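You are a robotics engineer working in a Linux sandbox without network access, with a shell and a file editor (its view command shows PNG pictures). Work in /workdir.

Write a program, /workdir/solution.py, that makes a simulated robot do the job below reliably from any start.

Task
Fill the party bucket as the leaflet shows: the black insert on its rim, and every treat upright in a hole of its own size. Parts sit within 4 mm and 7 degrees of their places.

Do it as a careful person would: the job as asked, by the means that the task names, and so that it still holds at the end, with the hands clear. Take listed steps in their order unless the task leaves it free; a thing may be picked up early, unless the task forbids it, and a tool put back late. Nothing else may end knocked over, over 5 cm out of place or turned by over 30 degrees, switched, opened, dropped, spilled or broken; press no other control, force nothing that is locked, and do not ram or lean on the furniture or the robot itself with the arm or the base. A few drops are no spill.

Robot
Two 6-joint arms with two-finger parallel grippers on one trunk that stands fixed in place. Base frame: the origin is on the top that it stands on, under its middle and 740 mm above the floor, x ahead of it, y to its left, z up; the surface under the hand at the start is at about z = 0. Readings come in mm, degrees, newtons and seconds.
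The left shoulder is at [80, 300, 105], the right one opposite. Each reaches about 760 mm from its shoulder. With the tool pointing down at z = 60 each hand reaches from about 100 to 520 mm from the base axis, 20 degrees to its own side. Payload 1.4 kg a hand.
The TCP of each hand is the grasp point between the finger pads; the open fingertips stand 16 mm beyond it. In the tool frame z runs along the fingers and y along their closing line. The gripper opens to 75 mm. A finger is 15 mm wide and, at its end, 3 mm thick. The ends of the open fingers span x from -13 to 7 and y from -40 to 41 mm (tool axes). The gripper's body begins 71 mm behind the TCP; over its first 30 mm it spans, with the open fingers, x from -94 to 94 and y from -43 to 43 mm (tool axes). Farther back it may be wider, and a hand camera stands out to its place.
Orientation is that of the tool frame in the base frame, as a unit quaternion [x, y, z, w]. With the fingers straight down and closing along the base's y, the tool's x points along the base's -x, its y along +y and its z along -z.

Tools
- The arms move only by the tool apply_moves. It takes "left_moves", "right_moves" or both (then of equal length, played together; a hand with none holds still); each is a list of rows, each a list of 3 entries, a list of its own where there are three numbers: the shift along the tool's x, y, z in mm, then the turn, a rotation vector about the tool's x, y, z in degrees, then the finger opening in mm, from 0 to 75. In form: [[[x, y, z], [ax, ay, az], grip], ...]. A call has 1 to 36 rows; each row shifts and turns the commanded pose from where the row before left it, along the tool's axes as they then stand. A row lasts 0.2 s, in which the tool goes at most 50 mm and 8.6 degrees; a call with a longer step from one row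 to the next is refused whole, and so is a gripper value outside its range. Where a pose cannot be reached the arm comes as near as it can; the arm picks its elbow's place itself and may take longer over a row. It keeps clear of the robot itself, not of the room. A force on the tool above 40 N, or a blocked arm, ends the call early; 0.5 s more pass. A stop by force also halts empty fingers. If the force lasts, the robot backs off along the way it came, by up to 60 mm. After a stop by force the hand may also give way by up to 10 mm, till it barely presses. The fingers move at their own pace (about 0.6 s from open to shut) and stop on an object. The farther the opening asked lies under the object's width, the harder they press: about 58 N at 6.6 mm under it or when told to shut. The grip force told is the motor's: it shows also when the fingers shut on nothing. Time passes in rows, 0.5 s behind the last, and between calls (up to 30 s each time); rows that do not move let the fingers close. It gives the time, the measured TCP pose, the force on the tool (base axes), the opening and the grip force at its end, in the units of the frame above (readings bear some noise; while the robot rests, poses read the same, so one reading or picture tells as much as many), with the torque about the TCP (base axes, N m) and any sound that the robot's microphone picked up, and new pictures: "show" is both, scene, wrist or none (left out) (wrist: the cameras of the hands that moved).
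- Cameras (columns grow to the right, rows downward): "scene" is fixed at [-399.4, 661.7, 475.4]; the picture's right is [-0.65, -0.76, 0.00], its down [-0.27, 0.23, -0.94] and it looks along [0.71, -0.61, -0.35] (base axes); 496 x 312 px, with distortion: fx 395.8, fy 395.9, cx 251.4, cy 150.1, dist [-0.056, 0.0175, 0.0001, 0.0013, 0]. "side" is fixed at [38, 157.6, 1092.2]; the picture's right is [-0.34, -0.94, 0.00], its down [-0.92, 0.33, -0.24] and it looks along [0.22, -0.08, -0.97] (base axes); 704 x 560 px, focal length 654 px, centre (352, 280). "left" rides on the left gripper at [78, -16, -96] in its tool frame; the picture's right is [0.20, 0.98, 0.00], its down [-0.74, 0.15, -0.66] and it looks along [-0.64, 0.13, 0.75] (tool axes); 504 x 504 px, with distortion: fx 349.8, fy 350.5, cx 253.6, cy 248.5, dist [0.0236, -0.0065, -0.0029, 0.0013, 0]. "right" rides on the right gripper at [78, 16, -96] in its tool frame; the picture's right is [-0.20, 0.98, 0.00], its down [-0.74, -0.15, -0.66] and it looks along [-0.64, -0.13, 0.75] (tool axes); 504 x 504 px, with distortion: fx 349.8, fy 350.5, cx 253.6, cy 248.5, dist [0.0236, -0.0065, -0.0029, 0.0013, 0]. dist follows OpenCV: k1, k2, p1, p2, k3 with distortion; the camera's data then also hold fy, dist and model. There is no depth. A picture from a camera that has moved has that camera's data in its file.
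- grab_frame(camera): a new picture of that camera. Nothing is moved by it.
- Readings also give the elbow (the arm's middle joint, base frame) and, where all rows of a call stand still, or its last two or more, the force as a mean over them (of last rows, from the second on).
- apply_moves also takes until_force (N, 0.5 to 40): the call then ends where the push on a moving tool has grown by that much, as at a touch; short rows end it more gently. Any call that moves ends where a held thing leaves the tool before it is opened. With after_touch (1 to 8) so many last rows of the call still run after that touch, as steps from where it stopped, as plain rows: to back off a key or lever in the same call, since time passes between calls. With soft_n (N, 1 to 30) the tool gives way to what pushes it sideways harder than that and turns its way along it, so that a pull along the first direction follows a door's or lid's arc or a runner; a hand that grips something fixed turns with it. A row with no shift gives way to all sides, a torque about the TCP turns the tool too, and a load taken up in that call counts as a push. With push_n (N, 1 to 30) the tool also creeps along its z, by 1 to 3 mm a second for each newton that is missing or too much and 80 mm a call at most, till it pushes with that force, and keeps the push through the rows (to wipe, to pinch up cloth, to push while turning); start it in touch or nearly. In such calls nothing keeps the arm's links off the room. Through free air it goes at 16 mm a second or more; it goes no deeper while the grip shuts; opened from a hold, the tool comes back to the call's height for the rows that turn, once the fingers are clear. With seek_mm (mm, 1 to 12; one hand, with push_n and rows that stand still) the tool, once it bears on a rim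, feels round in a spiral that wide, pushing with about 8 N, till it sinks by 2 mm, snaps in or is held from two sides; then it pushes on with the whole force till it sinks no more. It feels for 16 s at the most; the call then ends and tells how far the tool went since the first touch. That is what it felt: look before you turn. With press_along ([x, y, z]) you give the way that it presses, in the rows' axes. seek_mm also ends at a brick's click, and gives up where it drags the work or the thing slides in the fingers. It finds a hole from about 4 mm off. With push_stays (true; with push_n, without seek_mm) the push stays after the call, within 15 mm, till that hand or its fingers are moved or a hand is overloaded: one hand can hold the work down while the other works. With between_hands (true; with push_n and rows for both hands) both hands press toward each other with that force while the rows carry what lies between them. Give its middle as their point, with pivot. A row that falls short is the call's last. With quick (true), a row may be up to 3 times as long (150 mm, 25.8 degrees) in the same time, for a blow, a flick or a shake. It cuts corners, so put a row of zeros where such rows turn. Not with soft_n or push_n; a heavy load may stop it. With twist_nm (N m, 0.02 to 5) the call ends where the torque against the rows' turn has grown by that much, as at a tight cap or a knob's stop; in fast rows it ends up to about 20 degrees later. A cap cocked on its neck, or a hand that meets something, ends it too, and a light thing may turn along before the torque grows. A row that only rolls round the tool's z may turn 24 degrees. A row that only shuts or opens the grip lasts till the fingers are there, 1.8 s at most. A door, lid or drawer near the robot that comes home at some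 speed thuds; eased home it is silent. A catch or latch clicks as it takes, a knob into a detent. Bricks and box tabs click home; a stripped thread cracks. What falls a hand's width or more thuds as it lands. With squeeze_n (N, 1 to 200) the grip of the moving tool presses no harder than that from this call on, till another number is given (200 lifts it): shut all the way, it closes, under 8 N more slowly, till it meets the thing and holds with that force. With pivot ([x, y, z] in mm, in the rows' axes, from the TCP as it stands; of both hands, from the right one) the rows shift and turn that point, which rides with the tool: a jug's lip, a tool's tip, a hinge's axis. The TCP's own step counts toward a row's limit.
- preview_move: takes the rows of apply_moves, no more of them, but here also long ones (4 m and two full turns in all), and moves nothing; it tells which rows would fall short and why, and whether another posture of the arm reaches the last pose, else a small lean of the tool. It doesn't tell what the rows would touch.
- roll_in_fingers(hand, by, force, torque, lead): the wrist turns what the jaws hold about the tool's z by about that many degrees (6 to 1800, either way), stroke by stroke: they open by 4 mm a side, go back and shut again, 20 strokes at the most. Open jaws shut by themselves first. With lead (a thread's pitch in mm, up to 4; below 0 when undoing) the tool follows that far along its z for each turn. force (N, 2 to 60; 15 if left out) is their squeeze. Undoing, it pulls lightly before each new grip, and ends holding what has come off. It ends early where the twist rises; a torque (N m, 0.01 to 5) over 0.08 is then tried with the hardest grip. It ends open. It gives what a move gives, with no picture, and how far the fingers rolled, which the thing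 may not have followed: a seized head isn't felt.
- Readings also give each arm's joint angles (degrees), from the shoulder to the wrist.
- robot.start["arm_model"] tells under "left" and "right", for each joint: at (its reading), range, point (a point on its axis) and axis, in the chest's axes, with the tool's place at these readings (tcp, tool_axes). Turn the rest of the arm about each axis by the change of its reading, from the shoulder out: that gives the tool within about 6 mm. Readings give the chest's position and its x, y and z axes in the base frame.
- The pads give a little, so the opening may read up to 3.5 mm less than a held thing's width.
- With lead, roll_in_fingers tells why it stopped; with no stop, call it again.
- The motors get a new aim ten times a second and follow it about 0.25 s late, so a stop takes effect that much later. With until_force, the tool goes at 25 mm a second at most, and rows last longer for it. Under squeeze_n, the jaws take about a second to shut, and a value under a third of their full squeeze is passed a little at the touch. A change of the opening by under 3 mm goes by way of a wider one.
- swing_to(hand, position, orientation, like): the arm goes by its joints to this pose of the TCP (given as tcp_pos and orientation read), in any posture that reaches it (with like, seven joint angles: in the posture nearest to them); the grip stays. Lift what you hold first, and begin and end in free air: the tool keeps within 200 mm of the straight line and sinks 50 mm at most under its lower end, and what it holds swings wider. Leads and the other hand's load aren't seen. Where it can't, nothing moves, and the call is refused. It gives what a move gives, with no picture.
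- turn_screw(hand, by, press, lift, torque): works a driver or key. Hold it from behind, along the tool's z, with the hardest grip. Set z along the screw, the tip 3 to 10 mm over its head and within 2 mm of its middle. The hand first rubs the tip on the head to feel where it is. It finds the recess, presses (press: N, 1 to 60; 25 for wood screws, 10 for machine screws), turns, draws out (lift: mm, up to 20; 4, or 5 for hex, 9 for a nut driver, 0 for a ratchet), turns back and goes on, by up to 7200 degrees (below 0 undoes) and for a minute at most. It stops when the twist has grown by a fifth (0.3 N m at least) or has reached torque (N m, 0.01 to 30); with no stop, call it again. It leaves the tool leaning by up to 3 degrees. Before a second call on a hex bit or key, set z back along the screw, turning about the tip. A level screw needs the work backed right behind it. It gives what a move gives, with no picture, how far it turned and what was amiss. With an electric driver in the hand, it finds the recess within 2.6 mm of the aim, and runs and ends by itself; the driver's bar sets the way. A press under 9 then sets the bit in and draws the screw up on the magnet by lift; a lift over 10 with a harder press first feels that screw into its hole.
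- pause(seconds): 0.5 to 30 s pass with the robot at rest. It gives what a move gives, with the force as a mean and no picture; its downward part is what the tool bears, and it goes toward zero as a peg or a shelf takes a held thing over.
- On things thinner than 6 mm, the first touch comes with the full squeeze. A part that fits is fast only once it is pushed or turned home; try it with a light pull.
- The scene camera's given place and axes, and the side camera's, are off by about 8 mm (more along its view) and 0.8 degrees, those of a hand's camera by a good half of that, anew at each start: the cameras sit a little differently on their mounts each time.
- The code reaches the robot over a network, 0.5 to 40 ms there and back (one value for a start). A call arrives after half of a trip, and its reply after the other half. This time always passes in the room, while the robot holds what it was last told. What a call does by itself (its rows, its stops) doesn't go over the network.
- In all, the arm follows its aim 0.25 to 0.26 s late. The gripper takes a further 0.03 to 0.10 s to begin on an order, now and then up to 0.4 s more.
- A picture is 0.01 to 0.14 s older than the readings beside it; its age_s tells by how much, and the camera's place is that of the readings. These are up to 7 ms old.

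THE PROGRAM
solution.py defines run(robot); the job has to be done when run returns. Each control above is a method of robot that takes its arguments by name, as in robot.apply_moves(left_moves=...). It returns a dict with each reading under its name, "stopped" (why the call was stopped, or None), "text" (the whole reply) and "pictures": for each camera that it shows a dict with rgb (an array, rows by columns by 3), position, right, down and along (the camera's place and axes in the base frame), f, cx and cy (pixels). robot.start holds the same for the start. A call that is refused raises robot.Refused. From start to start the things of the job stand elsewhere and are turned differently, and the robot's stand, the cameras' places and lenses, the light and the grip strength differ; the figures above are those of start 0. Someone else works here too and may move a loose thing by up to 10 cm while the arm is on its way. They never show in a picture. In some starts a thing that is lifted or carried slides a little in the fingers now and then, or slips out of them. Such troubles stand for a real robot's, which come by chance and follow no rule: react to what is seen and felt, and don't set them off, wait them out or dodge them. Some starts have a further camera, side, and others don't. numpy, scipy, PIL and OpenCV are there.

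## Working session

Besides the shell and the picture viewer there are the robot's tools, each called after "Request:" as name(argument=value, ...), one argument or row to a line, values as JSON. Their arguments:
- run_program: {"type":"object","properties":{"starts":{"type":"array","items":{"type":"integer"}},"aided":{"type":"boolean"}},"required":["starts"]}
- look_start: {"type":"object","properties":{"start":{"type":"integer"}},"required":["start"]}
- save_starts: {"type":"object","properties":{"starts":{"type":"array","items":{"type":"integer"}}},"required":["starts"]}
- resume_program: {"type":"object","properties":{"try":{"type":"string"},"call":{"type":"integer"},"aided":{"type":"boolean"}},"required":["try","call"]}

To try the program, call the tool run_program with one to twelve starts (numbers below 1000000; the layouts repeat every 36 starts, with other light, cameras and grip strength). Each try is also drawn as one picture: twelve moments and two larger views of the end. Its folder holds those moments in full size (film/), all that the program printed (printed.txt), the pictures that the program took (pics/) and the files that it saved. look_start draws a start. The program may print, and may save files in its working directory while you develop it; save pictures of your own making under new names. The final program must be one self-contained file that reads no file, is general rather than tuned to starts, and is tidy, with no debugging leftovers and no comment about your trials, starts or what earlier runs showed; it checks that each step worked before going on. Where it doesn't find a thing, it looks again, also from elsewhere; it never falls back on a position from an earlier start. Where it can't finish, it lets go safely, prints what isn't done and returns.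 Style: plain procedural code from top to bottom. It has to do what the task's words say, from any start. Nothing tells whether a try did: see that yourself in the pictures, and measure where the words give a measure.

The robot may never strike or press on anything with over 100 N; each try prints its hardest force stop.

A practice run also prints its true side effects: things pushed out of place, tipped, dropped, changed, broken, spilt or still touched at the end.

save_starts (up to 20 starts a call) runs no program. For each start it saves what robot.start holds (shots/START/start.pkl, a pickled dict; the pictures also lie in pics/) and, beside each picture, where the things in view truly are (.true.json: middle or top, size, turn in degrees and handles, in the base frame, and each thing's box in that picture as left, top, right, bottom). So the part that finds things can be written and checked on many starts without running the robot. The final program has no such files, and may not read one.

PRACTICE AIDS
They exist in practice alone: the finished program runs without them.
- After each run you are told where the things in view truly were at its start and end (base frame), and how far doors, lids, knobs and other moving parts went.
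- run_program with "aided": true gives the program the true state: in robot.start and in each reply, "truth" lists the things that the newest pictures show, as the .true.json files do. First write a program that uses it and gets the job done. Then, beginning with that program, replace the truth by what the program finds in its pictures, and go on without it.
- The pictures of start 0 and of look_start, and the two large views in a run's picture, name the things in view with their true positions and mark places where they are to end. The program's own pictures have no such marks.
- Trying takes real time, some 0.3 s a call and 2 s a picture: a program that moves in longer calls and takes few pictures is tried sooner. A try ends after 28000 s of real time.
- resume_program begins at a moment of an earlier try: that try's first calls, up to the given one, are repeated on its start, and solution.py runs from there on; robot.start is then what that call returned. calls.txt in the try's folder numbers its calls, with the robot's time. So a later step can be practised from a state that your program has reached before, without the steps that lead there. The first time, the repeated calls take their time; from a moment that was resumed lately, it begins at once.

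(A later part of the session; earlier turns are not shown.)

View /tmp/v.png

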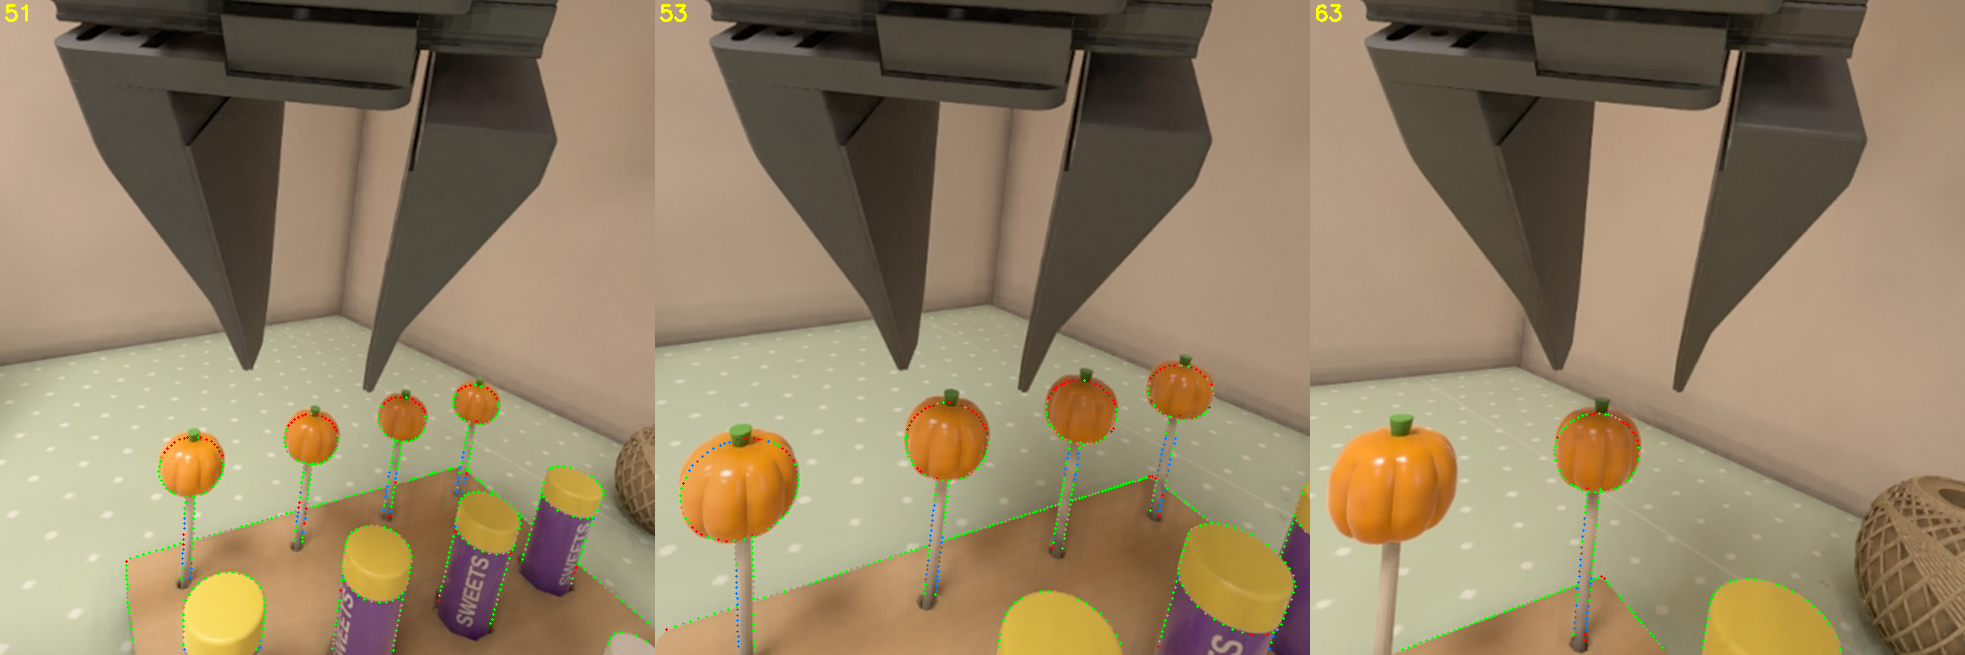

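```bash
cd /workdir; ls; cat build.sh; wc -l src/*.py; cat src/a_head.py src/b_shapes.py
```

```text
build.sh
dev
mont.py
old
pics
runs
shots
solution.py
src
start0
survey.py
cd /workdir; cat src/*.py dev/hook.py > solution.py; python3 -c "import ast;ast.parse(open('solution.py').read())"; mkdir -p old; cp solution.py old/$(date +%d_%H%M%S).py
  102 src/a_head.py
   99 src/b_shapes.py
  327 src/c_filter.py
  131 src/d_search.py
  228 src/e_motion.py
   64 src/f_look.py
   98 src/g_plan.py
  178 src/h_task.py
 1227 total
"""Fill the party bucket: the insert on its rim, then lollipops, sweet tubes and bubble tubes.

Everything is found with the hand cameras. The outlines of simple shapes are fitted to the pictures,
and one Kalman filter keeps the poses of the things together with the errors of both arms.
Lengths are in mm, angles in degrees, poses are 4 x 4 matrices.
"""
import heapq
import itertools
from types import SimpleNamespace

import cv2
import numpy as np
from numpy.lib.stride_tricks import sliding_window_view
from scipy.spatial.transform import Rotation

inv = np.linalg.inv
norm = np.linalg.norm


# ---------------------------------------------------------------- poses and arms

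BASES = {"left": np.array([60.0, 300.0, 0.0]), "right": np.array([60.0, -300.0, 0.0])}
# Each joint: its offset from the joint before, its axis, and its angle at a reading of zero.
JOINTS = [((0, 0, 0), (0, 0, 1), 0), ((20, 0, 105), (0, 1, 0), 0), ((0, 0, 264), (0, 1, 0), -90),
          ((245, 0, 60), (0, 1, 0), -90), ((0, 0, -74), (1, 0, 0), 0), ((0, 0, 0), (0, 0, 1), 0)]
JOINT_RANGE = np.array([[-148, -44, 22, -88, -88, -118], [148, 118, 175, 88, 88, 118]])
WRIST = np.array([-44.0, 0.0, -166.3])  # the wrist's centre in the tool frame


def frame(position=(0, 0, 0), turn=(0, 0, 0)):
    """Poses from positions and rotation vectors; either may be a stack."""
    position, turn = np.broadcast_arrays(np.asarray(position, float), np.asarray(turn, float))
    pose = np.zeros(position.shape[:-1] + (4, 4))
    pose[..., :3, :3] = Rotation.from_rotvec(np.radians(turn).reshape(-1, 3)).as_matrix().reshape(turn.shape + (3,))
    pose[..., :3, 3] = position
    pose[..., 3, 3] = 1
    return pose


def turn_of(pose):
    flat = Rotation.from_matrix(pose[..., :3, :3].reshape(-1, 3, 3)).as_rotvec()
    return np.degrees(flat).reshape(pose.shape[:-2] + (3,))


def spin(angle, axis=(0, 0, 1)):
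    return frame(turn=np.multiply.outer(angle, axis))


def raised(pose, height):
    return frame(np.multiply.outer(height, (0, 0, 1))) @ pose


def moved(pose, points):
    return points @ pose[..., :3, :3].swapaxes(-1, -2) + pose[..., None, :3, 3]


def leaning(lean):
    """The tool pointing down and leaning towards +x, with its camera on the underside."""
    return spin(180 - np.asarray(lean, float), (0, 1, 0))


def arm_frames(side, joints):
    """The frames of the six joints and, last, of the tool."""
    frames = [frame(BASES[side])]
    for k, (offset, axis, zero) in enumerate(JOINTS):
        frames.append(frames[-1] @ frame(offset, np.multiply.outer(joints[..., k] + zero, axis)))
    return frames[1:] + [frames[-1] @ frame(WRIST, (0, 180, 0))]


def arm_joints(side, tool):
    """The joint angles for tool poses; beyond the arm's length the elbow leaves its range."""
    wrist = moved(tool, WRIST[None])[..., 0, :] - BASES[side]
    x, y, z = (tool[..., :3, k] for k in range(3))
    base = np.arctan2(wrist[..., 1], wrist[..., 0])
    cos, sin = np.cos(base), np.sin(base)
    sway = np.arcsin(np.clip(z[..., 1] * cos - z[..., 0] * sin, -1, 1))
    pitch = np.arctan2(z[..., 0] * cos + z[..., 1] * sin, -z[..., 2])
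    ahead = np.stack([np.cos(pitch) * cos, np.cos(pitch) * sin, np.sin(pitch)], -1)
    roll = np.arctan2(-(ahead * y).sum(-1), -(ahead * x).sum(-1))
    out = np.hypot(wrist[..., 0], wrist[..., 1]) - 20 - 74 * np.sin(pitch)
    up = wrist[..., 2] - 105 + 74 * np.cos(pitch)
    upper, fore = 264, np.hypot(245, 60)
    bend = np.arccos(np.clip((out**2 + up**2 - upper**2 - fore**2) / (2 * upper * fore), -1, 1))
    shoulder = np.arctan2(out, up) - np.arctan2(fore * np.sin(bend), upper + fore * np.cos(bend))
    elbow = bend + np.arctan2(60, 245)
    return np.degrees(np.stack([base, shoulder, elbow, np.pi - pitch - shoulder - elbow, sway, roll], -1))


def between(start, end, count):
    """The poses after each of so many equal steps along the straight way."""
    share = np.arange(1, count + 1)[:, None] / count
    poses = start @ frame(turn=share * turn_of(inv(start) @ end))
    poses[:, :3, 3] = start[:3, 3] + share * (end[:3, 3] - start[:3, 3])
    return poses


def apart(one, other):
    """Distance and angle between poses."""
    step = inv(one) @ other
    return norm(step[..., :3, 3], axis=-1), norm(turn_of(step), axis=-1)


# ---------------------------------------------------------------- shapes

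# A colour is told by a mix of the logarithms of red, green and blue that is higher on it than around it.
# Pale parts are told by differing from what is beside them, and
# the bucket's white trim only where the bucket lies behind it.
COLOURS = {"dark": (-0.33, -0.33, -0.33), "red": (1.2, -1.2, 0), "orange": (0.8, -0.3, -0.5), "yellow": (0.4, 0.4, -0.8),
           "purple": (0.3, -1, 0.7), "green": (-0.6, 1.2, -0.6), "pale": (0, 0, 0), "trim": (-0.5, 0.5, 0.5)}
BUCKET_RADIUS, BUCKET_HEIGHT = 87.0, 144.0
INSERT_RADIUS, INSERT_HEIGHT, KNOB_RADIUS = 89.0, 49.0, 10.0
PLATE_TOP, PLUG_HEIGHT, HOLE_FLOOR, CHAMFER = 27.5, 24.5, 5.0, 2.0
BLOCK_SIZE, BLOCK_FLOOR = np.array([220.0, 175.0, 26.0]), 5.0

# The treats in the leaflet's order. ring, angle, bore: their holes in the insert; row: their row in the block.
TREATS = {
    "lollipop": SimpleNamespace(ring=29.0, angle=45, bore=2.5, row=64.0),
    "sweet tube": SimpleNamespace(ring=60.0, angle=0, bore=12.75, row=0.0),
    "bubble tube": SimpleNamespace(ring=62.0, angle=45, bore=8.75, row=-64.0),
}
# The height at which a thing is gripped, and its width there.
GRIP_HEIGHT = {"insert": 44.0, "lollipop": 83.5, "sweet tube": 73.0, "bubble tube": 69.0}
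GRIP_WIDTH = {"insert": 20.0, "lollipop": 26.5, "sweet tube": 25.0, "bubble tube": 17.0}
GRIP_POINT = np.array([-2.0, 0.0, 4.0])  # where that lies in the tool frame
INSERT_HOLES = {kind: [spin(treat.angle + 90 * k) @ frame((treat.ring, 0, HOLE_FLOOR)) for k in range(4)]
                for kind, treat in TREATS.items()}
BLOCK_HOLES = {kind: [frame((58 * (k - 1.5), treat.row, BLOCK_FLOOR)) for k in range(4)]
               for kind, treat in TREATS.items()}


def circle(radius, height, centre=(0, 0), count=48):
    angle = np.linspace(0, 2 * np.pi, count, endpoint=False)
    return np.column_stack([centre[0] + radius * np.cos(angle), centre[1] + radius * np.sin(angle),
                            np.full(count, height)])


def convex(colour, points, cone=None, mouth=None):
    """A convex part. Its outline is looked for if it has a colour; its cone hides what lies behind it."""
    return SimpleNamespace(colour=colour, points=np.array(points, float), cone=cone, mouth=mouth)


def lathe(colour, profile, centre=(0, 0)):
    """A part turned about the z axis, from (radius, height) pairs going up."""
    count = 120 if profile[0][0] > 40 else 36
    points = np.vstack([circle(radius, height, centre, count) for radius, height in profile])
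    wide = [(radius, height) for radius, height in profile if radius > 0.75 * max(profile)[0]]
    return convex(colour, points, (*centre, *wide[0], *wide[-1]))


def hole(kind, place):
    bore, centre = TREATS[kind].bore, place[:2, 3]
    return convex("dark", circle(bore, PLATE_TOP - CHAMFER, centre), mouth=circle(bore + CHAMFER, PLATE_TOP, centre))


def box(low, high, counts=(2, 2, 2)):
    return np.stack(np.meshgrid(*map(np.linspace, low, high, counts)), -1).reshape(-1, 3)


SHAPES = {
    "bucket": [lathe("dark", [(68.3, 0), (72.3, 32)]), lathe("red", [(71.6, 30), (84, 141)]),
               lathe("trim", [(BUCKET_RADIUS, 141.3), (BUCKET_RADIUS, BUCKET_HEIGHT)])],
    "insert": [lathe("dark", [(78, 0), (81, PLUG_HEIGHT)]),
               lathe("dark", [(INSERT_RADIUS, PLUG_HEIGHT), (INSERT_RADIUS, PLATE_TOP)]),
               lathe(None, [(KNOB_RADIUS, PLATE_TOP), (KNOB_RADIUS, INSERT_HEIGHT)])]
              + [hole(kind, place) for kind in TREATS for place in INSERT_HOLES[kind]],
    "block": [convex("red", box(BLOCK_SIZE * (-0.5, -0.5, 0), BLOCK_SIZE * (0.5, 0.5, 1)))]
             + [lathe(None, [(20, 0), (20, BLOCK_SIZE[2])], place[:2, 3]) for kind in TREATS for place in BLOCK_HOLES[kind]],
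    "lollipop": [lathe("pale", [(2, 0), (2, 74)]),
                 lathe("orange", [(13.25 * np.cos(a), 83.5 + 11.6 * np.sin(a)) for a in np.radians(np.arange(-75, 76, 15))])],
    "sweet tube": [lathe("purple", [(12, 0), (12, 67.3)]), lathe("yellow", [(12.5, 67.3), (12.5, 78), (11.5, 79)])],
    "bubble tube": [lathe("green", [(8, 0), (8, 62.8)]), lathe("pale", [(8.5, 62.8), (8.5, 74), (7.5, 75)])],
}

# For keeping clear: half lengths in x and y, radius, bottom, top, and the rounding of the edges.
SOLIDS = {
    "bucket": [(0, 0, BUCKET_RADIUS, 0, BUCKET_HEIGHT, 0)],
    "insert": [(0, 0, INSERT_RADIUS, 0, PLATE_TOP, 0), (0, 0, KNOB_RADIUS, 0, INSERT_HEIGHT, 0)],
    "block": [(*BLOCK_SIZE[:2] / 2, 0, 0, BLOCK_SIZE[2], 0)],
    "lollipop": [(0, 0, 13.5, 0, 97, 11)],
    "sweet tube": [(0, 0, 12.5, 0, 79, 1)],
    "bubble tube": [(0, 0, 8.5, 0, 75, 1)],
}

# The edge of the +y finger as its hand's camera sees it, with the gripper shut.
FINGER_EDGE = np.array([[-47.35, 2.07, -30.72], [-7.12, -0.18, 14.27], [5.88, 0.44, 16.45], [5.58, 2.89, 14.67],
                        [5.74, 7.55, -11.82], [5.64, 22.97, -48.51]])


def gripper_pieces(side, gap):
    """Points over the convex pieces of a hand, in its tool frame: two fingers, the body, the rest."""
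    finger = []
    for z in (16, 11, 6, 1, -4, -9, -14, -20, -27, -35, -45, -56):
        back, thick = -7 - 0.89 * (16 - z), np.interp(z, [-56, -12, 16], [27, 7.6, 3])
        finger.append(box((back, gap / 2, z), (6, gap / 2 + thick, z), (2 + int((6 - back) / 16), 2, 1)))
    finger, half = np.vstack(finger), max(43, gap / 2 + 28)
    camera = np.array([86, -17 if side == "left" else 17, -105])
    rest = [box(camera - 15, camera + 15, (3, 3, 3)), box((10, 0, -112), (50, 0, -112), (3, 1, 1)),
            circle(40, -150, WRIST, 8), circle(40, -200, WRIST, 8)]
    return [finger, finger * (1, -1, 1), box((-94, -half, -85), (6, half, -54), (5, 5, 2)), np.vstack(rest)]
```

```bash
cd /workdir; cat src/c_filter.py src/d_search.py
```

```text
# ---------------------------------------------------------------- what is known

# The filter's state: for each arm its joint offsets (6), the shift of its base (3) and the shift and turn
# of its camera (6); for each thing a shift and a turn (6) from its nominal pose.
ARM_STATE = {"left": 0, "right": 15}
ARM_SPREAD = np.array([1, 1, 1, 3, 3, 3, 10, 10, 10, 3.2, 3.2, 5.5, 0.4, 0.4, 0.4])
# Spreads of a thing's pose along and about its own axes.
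ON_TABLE = (40, 40, 0.2, 0.1, 0.1, 10)
IN_HOLE = (0.6, 0.6, 0.4, 1.3, 1.3, 0)
IN_FINGERS = (1.5, 0.4, 1.5, 1.5, 3, 1)
SLID = (3, 3, 6, 5, 5, 3)
LET_GO = (0.8, 0.8, 3, 2, 2, 0)
DRIFT = (0.1, 0.1, 0.02, 0.02, 0.02, 0.05)
NUDGED = (1.5, 1.5, 0, 0, 0, 1)


class Trouble(Exception):
    """A step cannot be done; the text says why."""


def new_job(robot):
    job = SimpleNamespace(robot=robot, tool={}, gap={}, grip={}, mount={}, looked={}, width={}, things=[],
                          last_seen=None, random=np.random.default_rng(0))
    take_readings(job, robot.start)
    for side in BASES:
        job.mount[side] = inv(job.tool[side]) @ camera_reading(robot.start["pictures"][side])
        job.looked[side] = arm_joints(side, job.tool[side])
        job.grip[side] = 75.0
        job.width[side] = max(400.0, abs(job.tool[side][1, 3]) + 70)
    for kind in ["bucket", "insert", "block"] + [kind for kind in TREATS for _ in range(4)]:
        at = 30 + 6 * len(job.things)
        job.things.append(SimpleNamespace(state=slice(at, at + 6), kind=kind, parent=None, nominal=None, hole=None, seen=None))
    job.bucket, job.insert, job.block, *job.treats = job.things
    job.state = np.zeros(30 + 6 * len(job.things))
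    job.covariance = np.diag(np.r_[ARM_SPREAD, ARM_SPREAD, np.zeros(6 * len(job.things))] ** 2)
    for k, treat in enumerate(job.treats):
        seat(job, treat, job.block, k % 4)
    return job


def take_readings(job, reply):
    for side in BASES:
        turn = np.degrees(Rotation.from_quat(reply[side + "_orientation"]).as_rotvec())
        job.tool[side] = frame(reply[side + "_tcp_pos"], turn)
        job.gap[side] = reply[side + "_finger_gap"]
    return reply


def camera_reading(picture):
    axes = np.column_stack([picture["right"], picture["down"], picture["along"]])
    return frame(picture["position"], np.degrees(Rotation.from_matrix(axes).as_rotvec()))


def loosen(job, thing, spread, pivot=0.0):
    """Allow for a thing having moved by about the spread. It tilts about the pivot's height."""
    lever = np.diag(np.array(spread, float))
    lever[0, 4], lever[1, 3] = -pivot * np.radians(spread[4]), pivot * np.radians(spread[3])
    job.covariance[thing.state, thing.state] += lever @ lever.T


def assume(job, thing, parent, nominal, spread, pivot=0.0):
    """Start a thing's estimate afresh, on a parent: a thing, a side, or None for the table."""
    thing.parent, thing.nominal, thing.hole = parent, nominal, None
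    job.state[thing.state] = job.covariance[thing.state] = job.covariance[:, thing.state] = 0
    loosen(job, thing, spread, pivot)


def holes_of(holder, kind):
    return (INSERT_HOLES if holder.kind == "insert" else BLOCK_HOLES)[kind]


def seat(job, treat, holder, number, spread=IN_HOLE):
    assume(job, treat, holder, holes_of(holder, treat.kind)[number], spread)
    treat.hole = number


def root_of(thing):
    """The thing on the table or in a hand that carries this one."""
    return root_of(thing.parent) if isinstance(thing.parent, SimpleNamespace) else thing


def riders(job, thing):
    """A thing and all that rests on it."""
    return [thing] + [rider for other in job.things if other.parent is thing for rider in riders(job, other)]


def known(thing):
    return root_of(thing).nominal is not None


def tool_pose(job, side, state=None):
    """Where the tool truly is."""
    errors = (job.state if state is None else state)[..., ARM_STATE[side]:]
    return frame(errors[..., 6:9]) @ arm_frames(side, arm_joints(side, job.tool[side]) + errors[..., :6])[-1]


def joints_for(job, side, tool):
    """The joint readings at which the tool truly has this pose."""
    errors = job.state[ARM_STATE[side]:]
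    return arm_joints(side, frame(-errors[6:9]) @ tool) - errors[:6]


def mount_pose(job, side, state=None):
    errors = (job.state if state is None else state)[..., ARM_STATE[side]:]
    return job.mount[side] @ frame(errors[..., 9:12], errors[..., 12:15])


def camera_pose(job, side, state=None):
    return tool_pose(job, side, state) @ mount_pose(job, side, state)


def poses(job, state=None):
    """The pose of both tools, under their sides, and of each known thing, under its id."""
    state = job.state if state is None else state
    found = {side: tool_pose(job, side, state) for side in BASES}
    for thing in filter(known, job.things):
        errors = state[..., thing.state]
        parent = thing.parent if isinstance(thing.parent, str) else id(thing.parent)
        found[id(thing)] = found.get(parent, np.eye(4)) @ thing.nominal @ frame(errors[..., :3], errors[..., 3:])
    return found


def pose_of(job, thing):
    return poses(job)[id(thing)]


# ---------------------------------------------------------------- seeing

def develop(job, side, picture):
    """A hand camera's picture, ready for measuring."""
    job.tool[side] = camera_reading(picture) @ inv(job.mount[side])
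    joints = arm_joints(side, job.tool[side])
    offsets = ARM_STATE[side] + np.arange(6)
    job.covariance[offsets, offsets] += np.minimum(0.01 + 0.004 * np.abs(joints - job.looked[side]), 0.1) ** 2
    job.looked[side] = joints
    rgb = cv2.GaussianBlur(picture["rgb"].astype(np.float32), (0, 0), 0.6)
    shot = SimpleNamespace(side=side, lens=picture, rgb=rgb, logs=np.log(rgb + 12), hidden=np.zeros(rgb.shape[:2], np.uint8))
    for piece in gripper_pieces(side, job.gap[side])[:3]:
        points = moved(inv(mount_pose(job, side)), piece)
        flat = points[:, :2] / np.maximum(points[:, 2:], 5) * picture["f"] + (picture["cx"], picture["cy"])
        cv2.fillConvexPoly(shot.hidden, cv2.convexHull(np.rint(flat).astype(np.int32)), 1)
    shot.soft = cv2.GaussianBlur(shot.logs, (0, 0), 2)
    shot.hidden = cv2.dilate(shot.hidden, np.ones((7, 7), np.uint8))
    return shot


def project(shot, points):
    """Pixels of points in the camera's frame; those far out of view land far outside the picture."""
    lens = shot.lens
    k1, k2, p1, p2, k3 = lens.get("dist", np.zeros(5))
    x, y = (np.clip(points[..., k] / np.maximum(points[..., 2], 1e-3), -1.2, 1.2) for k in range(2))
    square = x * x + y * y
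    gain = 1 + square * (k1 + square * (k2 + square * k3))
    return np.stack([lens["cx"] + lens["f"] * (x * gain + 2 * p1 * x * y + p2 * (square + 2 * x * x)),
                     lens["cy"] + lens.get("fy", lens["f"]) * (y * gain + 2 * p2 * x * y + p1 * (square + 2 * y * y))], -1)


def sample(image, pixels):
    """The image at a two-dimensional array of pixel positions."""
    if not pixels.size:
        return np.zeros(pixels.shape[:2] + image.shape[2:])
    return cv2.remap(image, pixels.astype(np.float32), None, cv2.INTER_LINEAR, borderMode=cv2.BORDER_REPLICATE)


def in_picture(shot, pixels):
    return ((pixels > 3) & (pixels < np.array(shot.hidden.shape[::-1]) - 4)).all(-1)


def rim_of(part, eye):
    """The closed line of a part's points that makes its outline for this eye, clockwise in the picture."""
    points = part.points
    if part.mouth is not None:
        sight = eye - points
        behind_lip = (sight[:, :2] * (part.mouth - points)[:, :2]).sum(1) > sight[:, 2] * CHAMFER
        points = np.where(behind_lip[:, None], part.mouth, points)
    ahead = points.mean(0) - eye
    right = np.cross(ahead, (0.01, 0.02, 1))
    sight = (points - eye) @ np.column_stack([right, np.cross(ahead, right) / norm(ahead), ahead])
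    corners = cv2.convexHull((sight[:, :2] / np.maximum(sight[:, 2:], 1)).astype(np.float32), returnPoints=False)[:, 0]
    return points[np.r_[corners, corners[0]]]


def along(line, spacing):
    """Evenly spread points on a line, and its direction at them."""
    run = np.r_[0, np.cumsum(norm(np.diff(line, axis=0), axis=1))]
    count = max(int(run[-1] / spacing), 10)
    at = (np.arange(count)[:, None] + (0.3, 0.5, 0.7)) * run[-1] / count
    points = np.stack([np.interp(at, run, line[:, k]) for k in range(3)], -1)
    return points[:, 1], points[:, 2] - points[:, 0]


def behind_cones(points, eye, cones):
    """For each point and cone, whether the cone lies between the point and the eye."""
    x, y, low_radius, low, high_radius, high = np.array(cones, float).T
    start, sight = points[:, None], (eye - points)[:, None] + 1e-6
    ends = np.sort([(low + 0.2 - start[..., 2]) / sight[..., 2], (high - 0.2 - start[..., 2]) / sight[..., 2]], axis=0)
    first, last = np.maximum(ends[0], 0), np.minimum(ends[1], 1)
    slope = (high_radius - low_radius) / (high - low)
    dx, dy, radius = start[..., 0] - x, start[..., 1] - y, low_radius - 0.1 + slope * (start[..., 2] - low)
    a = sight[..., 0] ** 2 + sight[..., 1] ** 2 - (slope * sight[..., 2]) ** 2
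    b = dx * sight[..., 0] + dy * sight[..., 1] - radius * slope * sight[..., 2]
    tries = np.array([first, last, np.clip(-b / a, first, last)])
    return (first < last) & ((a * tries + 2 * b) * tries + dx * dx + dy * dy < radius * radius).any(0)


def edges_of(shot, parts, pose, spacing):
    """Points on the outlines of parts, so many pixels apart, for a pose in the camera's frame."""
    eye = inv(pose)[:3, 3]
    spacing *= norm(eye - parts[0].points.mean(0)) / shot.lens["f"]
    lines = [(k, *along(rim_of(part, eye), spacing)) for k, part in enumerate(parts) if part.colour]
    owner = np.concatenate([np.full(len(points), k) for k, points, _ in lines])
    points, ways = (np.vstack([line[k] for line in lines]) for k in (1, 2))
    is_hole = np.array([part.mouth is not None for part in parts])[owner]
    lifted = np.where(is_hole[:, None], points * (1, 1, 0) + (0, 0, PLATE_TOP), points)
    solids = [k for k, part in enumerate(parts) if part.cone]
    cones = [parts[k].cone for k in solids]
    keys = np.array([COLOURS.get(part.colour, (0, 0, 0)) for part in parts], np.float32)
    colours = keys[owner]
    others = owner[:, None] != solids
    backed = behind_cones(3 * points - 2 * eye, eye, cones) & others & ~is_hole[:, None]
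    alike = (colours[:, None] == keys[solids]).all(-1)
    shown = ~(behind_cones(lifted, eye, cones) & others | backed & alike).any(1)
    shown &= backed.any(1) | (colours != COLOURS["trim"]).any(1)
    return SimpleNamespace(points=points[shown], lifted=lifted[shown], ways=ways[shown], colours=colours[shown], is_hole=is_hole[shown])


def only(edges, keep):
    return SimpleNamespace(**{name: values[keep] for name, values in vars(edges).items()})


def pixels_and_normals(shot, edges, pose):
    pixels = project(shot, moved(pose, edges.points))
    way = project(shot, moved(pose, edges.points + 0.1 * edges.ways)) - pixels
    return pixels, way[:, ::-1] * (1, -1) / (norm(way, axis=1, keepdims=True) + 1e-9)


def visible_edges(job, shot, thing, seen_as):
    """The outline of a thing, less what the hand and the other things hide. seen_as: poses in the camera's frame."""
    pose = seen_as[id(thing)]
    edges = edges_of(shot, SHAPES[thing.kind], pose, 4)
    pixels = project(shot, moved(pose, edges.points))
    edges = only(edges, in_picture(shot, pixels) & (sample(shot.hidden, pixels[None])[0] == 0))
    for other in filter(known, job.things):
        if other is not thing and len(edges.points):
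            back = inv(seen_as[id(other)])
            cones = [part.cone for part in SHAPES[other.kind] if part.cone]
            edges = only(edges, ~behind_cones(moved(back @ pose, edges.lifted), back[:3, 3], cones).any(1))
    return edges


def finger_edges(job, shot):
    line = FINGER_EDGE + (0, job.gap[shot.side] / 2, 0)
    points, ways = (np.vstack(pair) for pair in zip(along(line, 2), along(line[::-1] * (1, -1, 1), 2)))
    edges = SimpleNamespace(points=points, ways=ways, colours=np.tile(np.float32(COLOURS["dark"]), (len(points), 1)),
                            is_hole=np.zeros(len(points), bool))
    return only(edges, in_picture(shot, project(shot, moved(inv(mount_pose(job, shot.side)), points))))


def measure(shot, edges, pose, reach):
    """How far outside each edge point, in pixels, the picture shows its edge, and how strongly, from 0 to 1."""
    pixels, normals = pixels_and_normals(shot, edges, pose)
    width = 2 + reach // 2
    steps = np.arange(-2 * reach - width - 4, 2 * reach + width + 5) / 2
    line = pixels[:, None] + steps[:, None] * normals[:, None]
    beside = [line + k * normals[:, None, ::-1] * (1, -1) for k in (-1, 0, 1)]
    logs, rgb = (sum(sample(image, where) for where in beside) / 3 for image in (shot.logs, shot.rgb))
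    keyed = np.where(edges.colours.any(1)[:, None], (logs * edges.colours[:, None]).sum(-1), 0.5 * norm(logs - logs[:, -1:], axis=-1))
    means = sliding_window_view(keyed, width, axis=1).mean(-1)
    fall = means[:, :-width - 1] - means[:, width + 1:]
    steps, slope = steps[width:-width], (rgb[:, :-2] - rgb[:, 2:])[:, width - 1:1 - width]
    peak = (np.sqrt(np.maximum(fall, 0)) * (np.abs(steps) <= reach) / (1 + 0.5 * (steps / reach) ** 2)).argmax(1)
    weights = (slope ** 2).sum(-1) ** 2 * np.exp(-0.5 * ((steps - steps[peak, None]) / 1.2) ** 2) + 1e-9
    fall = fall[np.arange(len(peak)), peak]
    strength = (fall > np.where(edges.is_hole, 0.04, 0.07)) * np.minimum(fall / (0.03 * reach), 1)
    return (weights * steps).sum(1) / weights.sum(1), strength


def fit(job, shot, things, reaches=(14, 9, 5, 3, 2, 2), start=None, holes=True):
    """Fit things to a picture and note with each how well it was seen. Gives the new estimate without adopting it."""
    size = len(job.state)
    state, nudges = job.state if start is None else start, np.vstack([np.zeros(size), 0.01 * np.eye(size)])
    small = frame(0.01 * np.eye(6, 3), 0.01 * np.eye(6, 3, -3))
    floor = np.diag(np.array([0.1, 0.1, 0.1, 0.08, 0.08, 0.08, 0.25]) ** 2)
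    outlines = {}
    for reach in reaches:
        found = poses(job, state + nudges)
        to_camera = inv(found[shot.side] @ mount_pose(job, shot.side, state + nudges))
        seen_as = {key: to_camera[0] @ pose[0] for key, pose in found.items()}
        information, pull = np.zeros((size, size)), np.zeros(size)
        for thing in things:
            fingers = thing.kind == "fingers"
            stack = to_camera @ found[shot.side if fingers else id(thing)]
            if reach > 5 or id(thing) not in outlines:
                outlines[id(thing)] = finger_edges(job, shot) if fingers else visible_edges(job, shot, thing, seen_as)
            edges = only(outlines[id(thing)], holes | ~outlines[id(thing)].is_hole)
            thing.seen = SimpleNamespace(count=0, share=0.0, hole_count=0, holes=0.0)
            if len(edges.points) < 8:
                continue
            blur = 2 if thing.kind == "bucket" else 0  # its gloss softens its outline
            offsets, strength = measure(shot, edges, stack[0], reach + blur)
            good = (strength > 0) & (np.abs(offsets) < 1.3 + blur)
            rim, holes_seen = good[~edges.is_hole], good[edges.is_hole]
            thing.seen = SimpleNamespace(count=len(good), share=rim.sum() / max(len(rim), 1),
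                                         hole_count=len(holes_seen), holes=holes_seen.sum() / max(len(holes_seen), 1))
            # The thing's own pose in this picture, with the width of its edges as a seventh unknown ...
            pixels, normals = pixels_and_normals(shot, edges, stack[0])
            slopes = ((project(shot, moved(stack[0] @ small, edges.points)) - pixels) * normals).sum(-1) / 0.01
            slopes = np.vstack([slopes, np.ones(len(pixels))])
            weighted = slopes * strength / (1 + (2 * offsets / (reach + blur)) ** 2) ** 2 / (0.35 * (reach + blur)) ** 2
            soften = inv(np.eye(7) + weighted @ slopes.T @ floor * (1 + 3 * blur) ** 2)
            # ... and how that pose depends on the state.
            change = inv(stack[0]) @ stack[1:]
            link = np.column_stack([change[:, :3, 3], turn_of(change), np.zeros(size)]) / 0.01
            information += link @ soften @ weighted @ slopes.T @ link.T
            pull += link @ soften @ weighted @ offsets
        gain = inv(np.eye(size) + information @ job.covariance)
        force = gain @ (pull + information @ (state - job.state))
        state = job.state + job.covariance @ force
    covariance = job.covariance @ gain
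    return SimpleNamespace(state=state, covariance=(covariance + covariance.T) / 2,
                           surprise=float(np.sqrt(abs(force @ job.covariance @ force))))


def adopt(job, result):
    job.state, job.covariance = result.state, result.covariance


# ---------------------------------------------------------------- searching a picture

FAR = (30, 30, 20, 14, 9, 5, 3)  # how far from its guess, in pixels, an edge is looked for in each round
CELL, TILE = 5, 20  # the search grid's step in mm, and the cells that share one outline


def contrast(shot, to_camera, kind, pose, shifts=np.zeros((1, 3))):
    """How well the picture shows such a thing at the pose moved by each shift, from -1 to 1."""
    pose = to_camera @ pose
    if pose[2, 3] < 60 or norm(pose[:2, 3]) > pose[2, 3] + 100:
        return np.zeros(len(shifts))
    edges = edges_of(shot, [part for part in SHAPES[kind] if part.mouth is None], pose, 10)
    edges = only(edges, edges.colours.any(1))
    step = pixels_and_normals(shot, edges, pose)[1] * (5 if kind in TREATS else 11) * shot.lens["f"] / norm(pose[:3, 3])
    pixels = project(shot, moved(pose, edges.points) + (shifts @ to_camera[:3, :3].T)[:, None])
    fall = ((sample(shot.soft, pixels - step) - sample(shot.soft, pixels + step)) * edges.colours).sum(-1)
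    shown = in_picture(shot, pixels) & (sample(shot.hidden, pixels) == 0)
    return (np.clip(fall / 0.3, -1, 1) * shown).sum(1) / max(len(edges.points), 1)


def contrast_map(shot, to_camera, kind, pose, corner, tiles):
    """The contrast over a square grid of places on the table, indexed by x and y."""
    steps = CELL * (np.arange(TILE) - TILE // 2)
    shifts = np.stack(np.meshgrid(steps, steps, [0], indexing="ij"), -1).reshape(-1, 3)
    middles = CELL * (TILE * np.arange(tiles) + TILE // 2)
    return np.block([[contrast(shot, to_camera, kind, frame((corner[0] + x, corner[1] + y, 0)) @ pose, shifts).reshape(TILE, TILE)
                      for y in middles] for x in middles])


def best_places(scores, turns, corner, count):
    """The best distinct poses, with their scores, from one map for each of the turns."""
    scores, places = np.array(scores), []
    for _ in range(count):
        k, i, j = np.unravel_index(scores.argmax(), scores.shape)
        places.append((scores[k, i, j], frame((corner[0] + CELL * i, corner[1] + CELL * j, 0)) @ turns[k]))
        scores[apart(turns[k], turns)[1] < 14, max(i - 5, 0):i + 6, max(j - 5, 0):j + 6] = -1
    return places


def guesses(job, shot, thing, centre, tiles):
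    """Where the bucket, the insert or the block may stand near the centre, the likeliest first."""
    to_camera, corner = inv(camera_pose(job, shot.side)), np.asarray(centre)[:2] - CELL * TILE * tiles / 2
    if thing is job.block:
        treats = riders(job, thing)[1:]
        maps = {kind: np.pad(contrast_map(shot, to_camera, kind, frame((0, 0, BLOCK_FLOOR)), corner, tiles), 30)
                for kind in {treat.kind for treat in treats}}
        turns, size = spin(np.arange(0, 360, 3.0)), TILE * tiles
        scores = np.zeros((len(turns), size, size))
        for treat in treats:
            for k, (i, j) in enumerate(np.rint((turns @ treat.nominal)[:, :2, 3] / CELL).astype(int) + 30):
                scores[k] += maps[treat.kind][i:i + size, j:j + size] / len(treats)
        places = [((score + contrast(shot, to_camera, "block", pose)[0]) / 2, pose)
                  for score, pose in best_places(scores, turns, corner, 40)]
    else:
        parts = [(thing.kind, np.eye(4))]
        if job.insert.parent is thing:
            parts.append(("insert", job.insert.nominal))
        scores = np.mean([contrast_map(shot, to_camera, kind, pose, corner, tiles) for kind, pose in parts], axis=0)
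        places = best_places([scores], spin([0.0]), corner, 3)
    return [pose for score, pose in sorted(places, key=lambda place: -place[0])[:3] if score > 0.15]


def best_turn(job, shot, state):
    """The turn of the insert at which its holes, and the treats in them, agree best with the picture."""
    to_camera, pose = inv(camera_pose(job, shot.side, state)), poses(job, state)[id(job.insert)]
    treats = riders(job, job.insert)[1:]
    turns, scores = np.arange(0, 360 if treats else 90, 2.0), []
    for turned in pose @ spin(turns):
        edges = edges_of(shot, SHAPES["insert"], to_camera @ turned, 4)
        edges = only(edges, edges.is_hole)
        pixels, normals = pixels_and_normals(shot, edges, to_camera @ turned)
        inside, outside = sample(shot.logs, np.stack([pixels - 2.5 * normals, pixels + 2.5 * normals]))
        shown = in_picture(shot, pixels) & (sample(shot.hidden, pixels[None])[0] == 0)
        score = (np.clip((outside - inside).mean(1) / 0.2, -1, 1) * shown).mean()
        scores.append(score + sum(contrast(shot, to_camera, treat.kind, turned @ treat.nominal)[0] for treat in treats) / 4)
    return turns[np.argmax(scores)]


def snapshot(job):
    return job.state.copy(), job.covariance.copy(), [dict(vars(thing)) for thing in job.things]


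def restore(job, saved):
    job.state, job.covariance = saved[0].copy(), saved[1].copy()
    for thing, fields in zip(job.things, saved[2]):
        vars(thing).update(fields)


def agrees(things, least=80):
    """Whether the latest fit showed the things, taken together, where it put them."""
    counts, shares = np.array([(thing.seen.count, thing.seen.share) for thing in things]).T
    holes = [thing.seen.holes for thing in things if thing.kind == "insert" and thing.seen.hole_count > 40]
    return counts.sum() > least and counts @ shares > 0.55 * counts.sum() and min(holes, default=1) > 0.4


def locate(job, shot, thing, centre, tiles):
    """Search a picture for the bucket, the insert or the block, and keep what is found."""
    saved, things = snapshot(job), riders(job, thing)
    for guess in guesses(job, shot, thing, centre, tiles):
        assume(job, thing, None, guess, ON_TABLE)
        rough = [each for each in things if each.kind not in TREATS or thing is job.block]
        start = fit(job, shot, rough, FAR, holes=False).state
        if job.insert in things:
            place = poses(job, start)[id(thing)]
            turn = turn_of(place) * (0, 0, 1) + (0, 0, best_turn(job, shot, start))
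            assume(job, thing, None, frame(place[:3, 3] * (1, 1, 0), turn), ON_TABLE)
            start[thing.state] = 0
        result = fit(job, shot, things, start=start)
        if agrees(things) and result.surprise < 8:
            adopt(job, result)
            across = moved(pose_of(job, thing), SHAPES[thing.kind][0].points)[:, 1]
            job.width = {"left": max(job.width["left"], across.max()), "right": max(job.width["right"], -across.min())}
            return True
        restore(job, saved)
    return False


def observe(job, shot):
    """Improve the estimate by a picture, leaving out what doesn't agree with it."""
    roots = [thing for thing in filter(known, job.things) if thing is root_of(thing)]
    for root in roots:
        loosen(job, root, DRIFT)
    while roots:
        result = fit(job, shot, [rider for root in roots for rider in riders(job, root)])
        in_view = [root for root in roots if any(rider.seen.count for rider in riders(job, root))]
        roots = [root for root in in_view if agrees(riders(job, root), 20)]
        if roots == in_view:
            adopt(job, result)
            return
```

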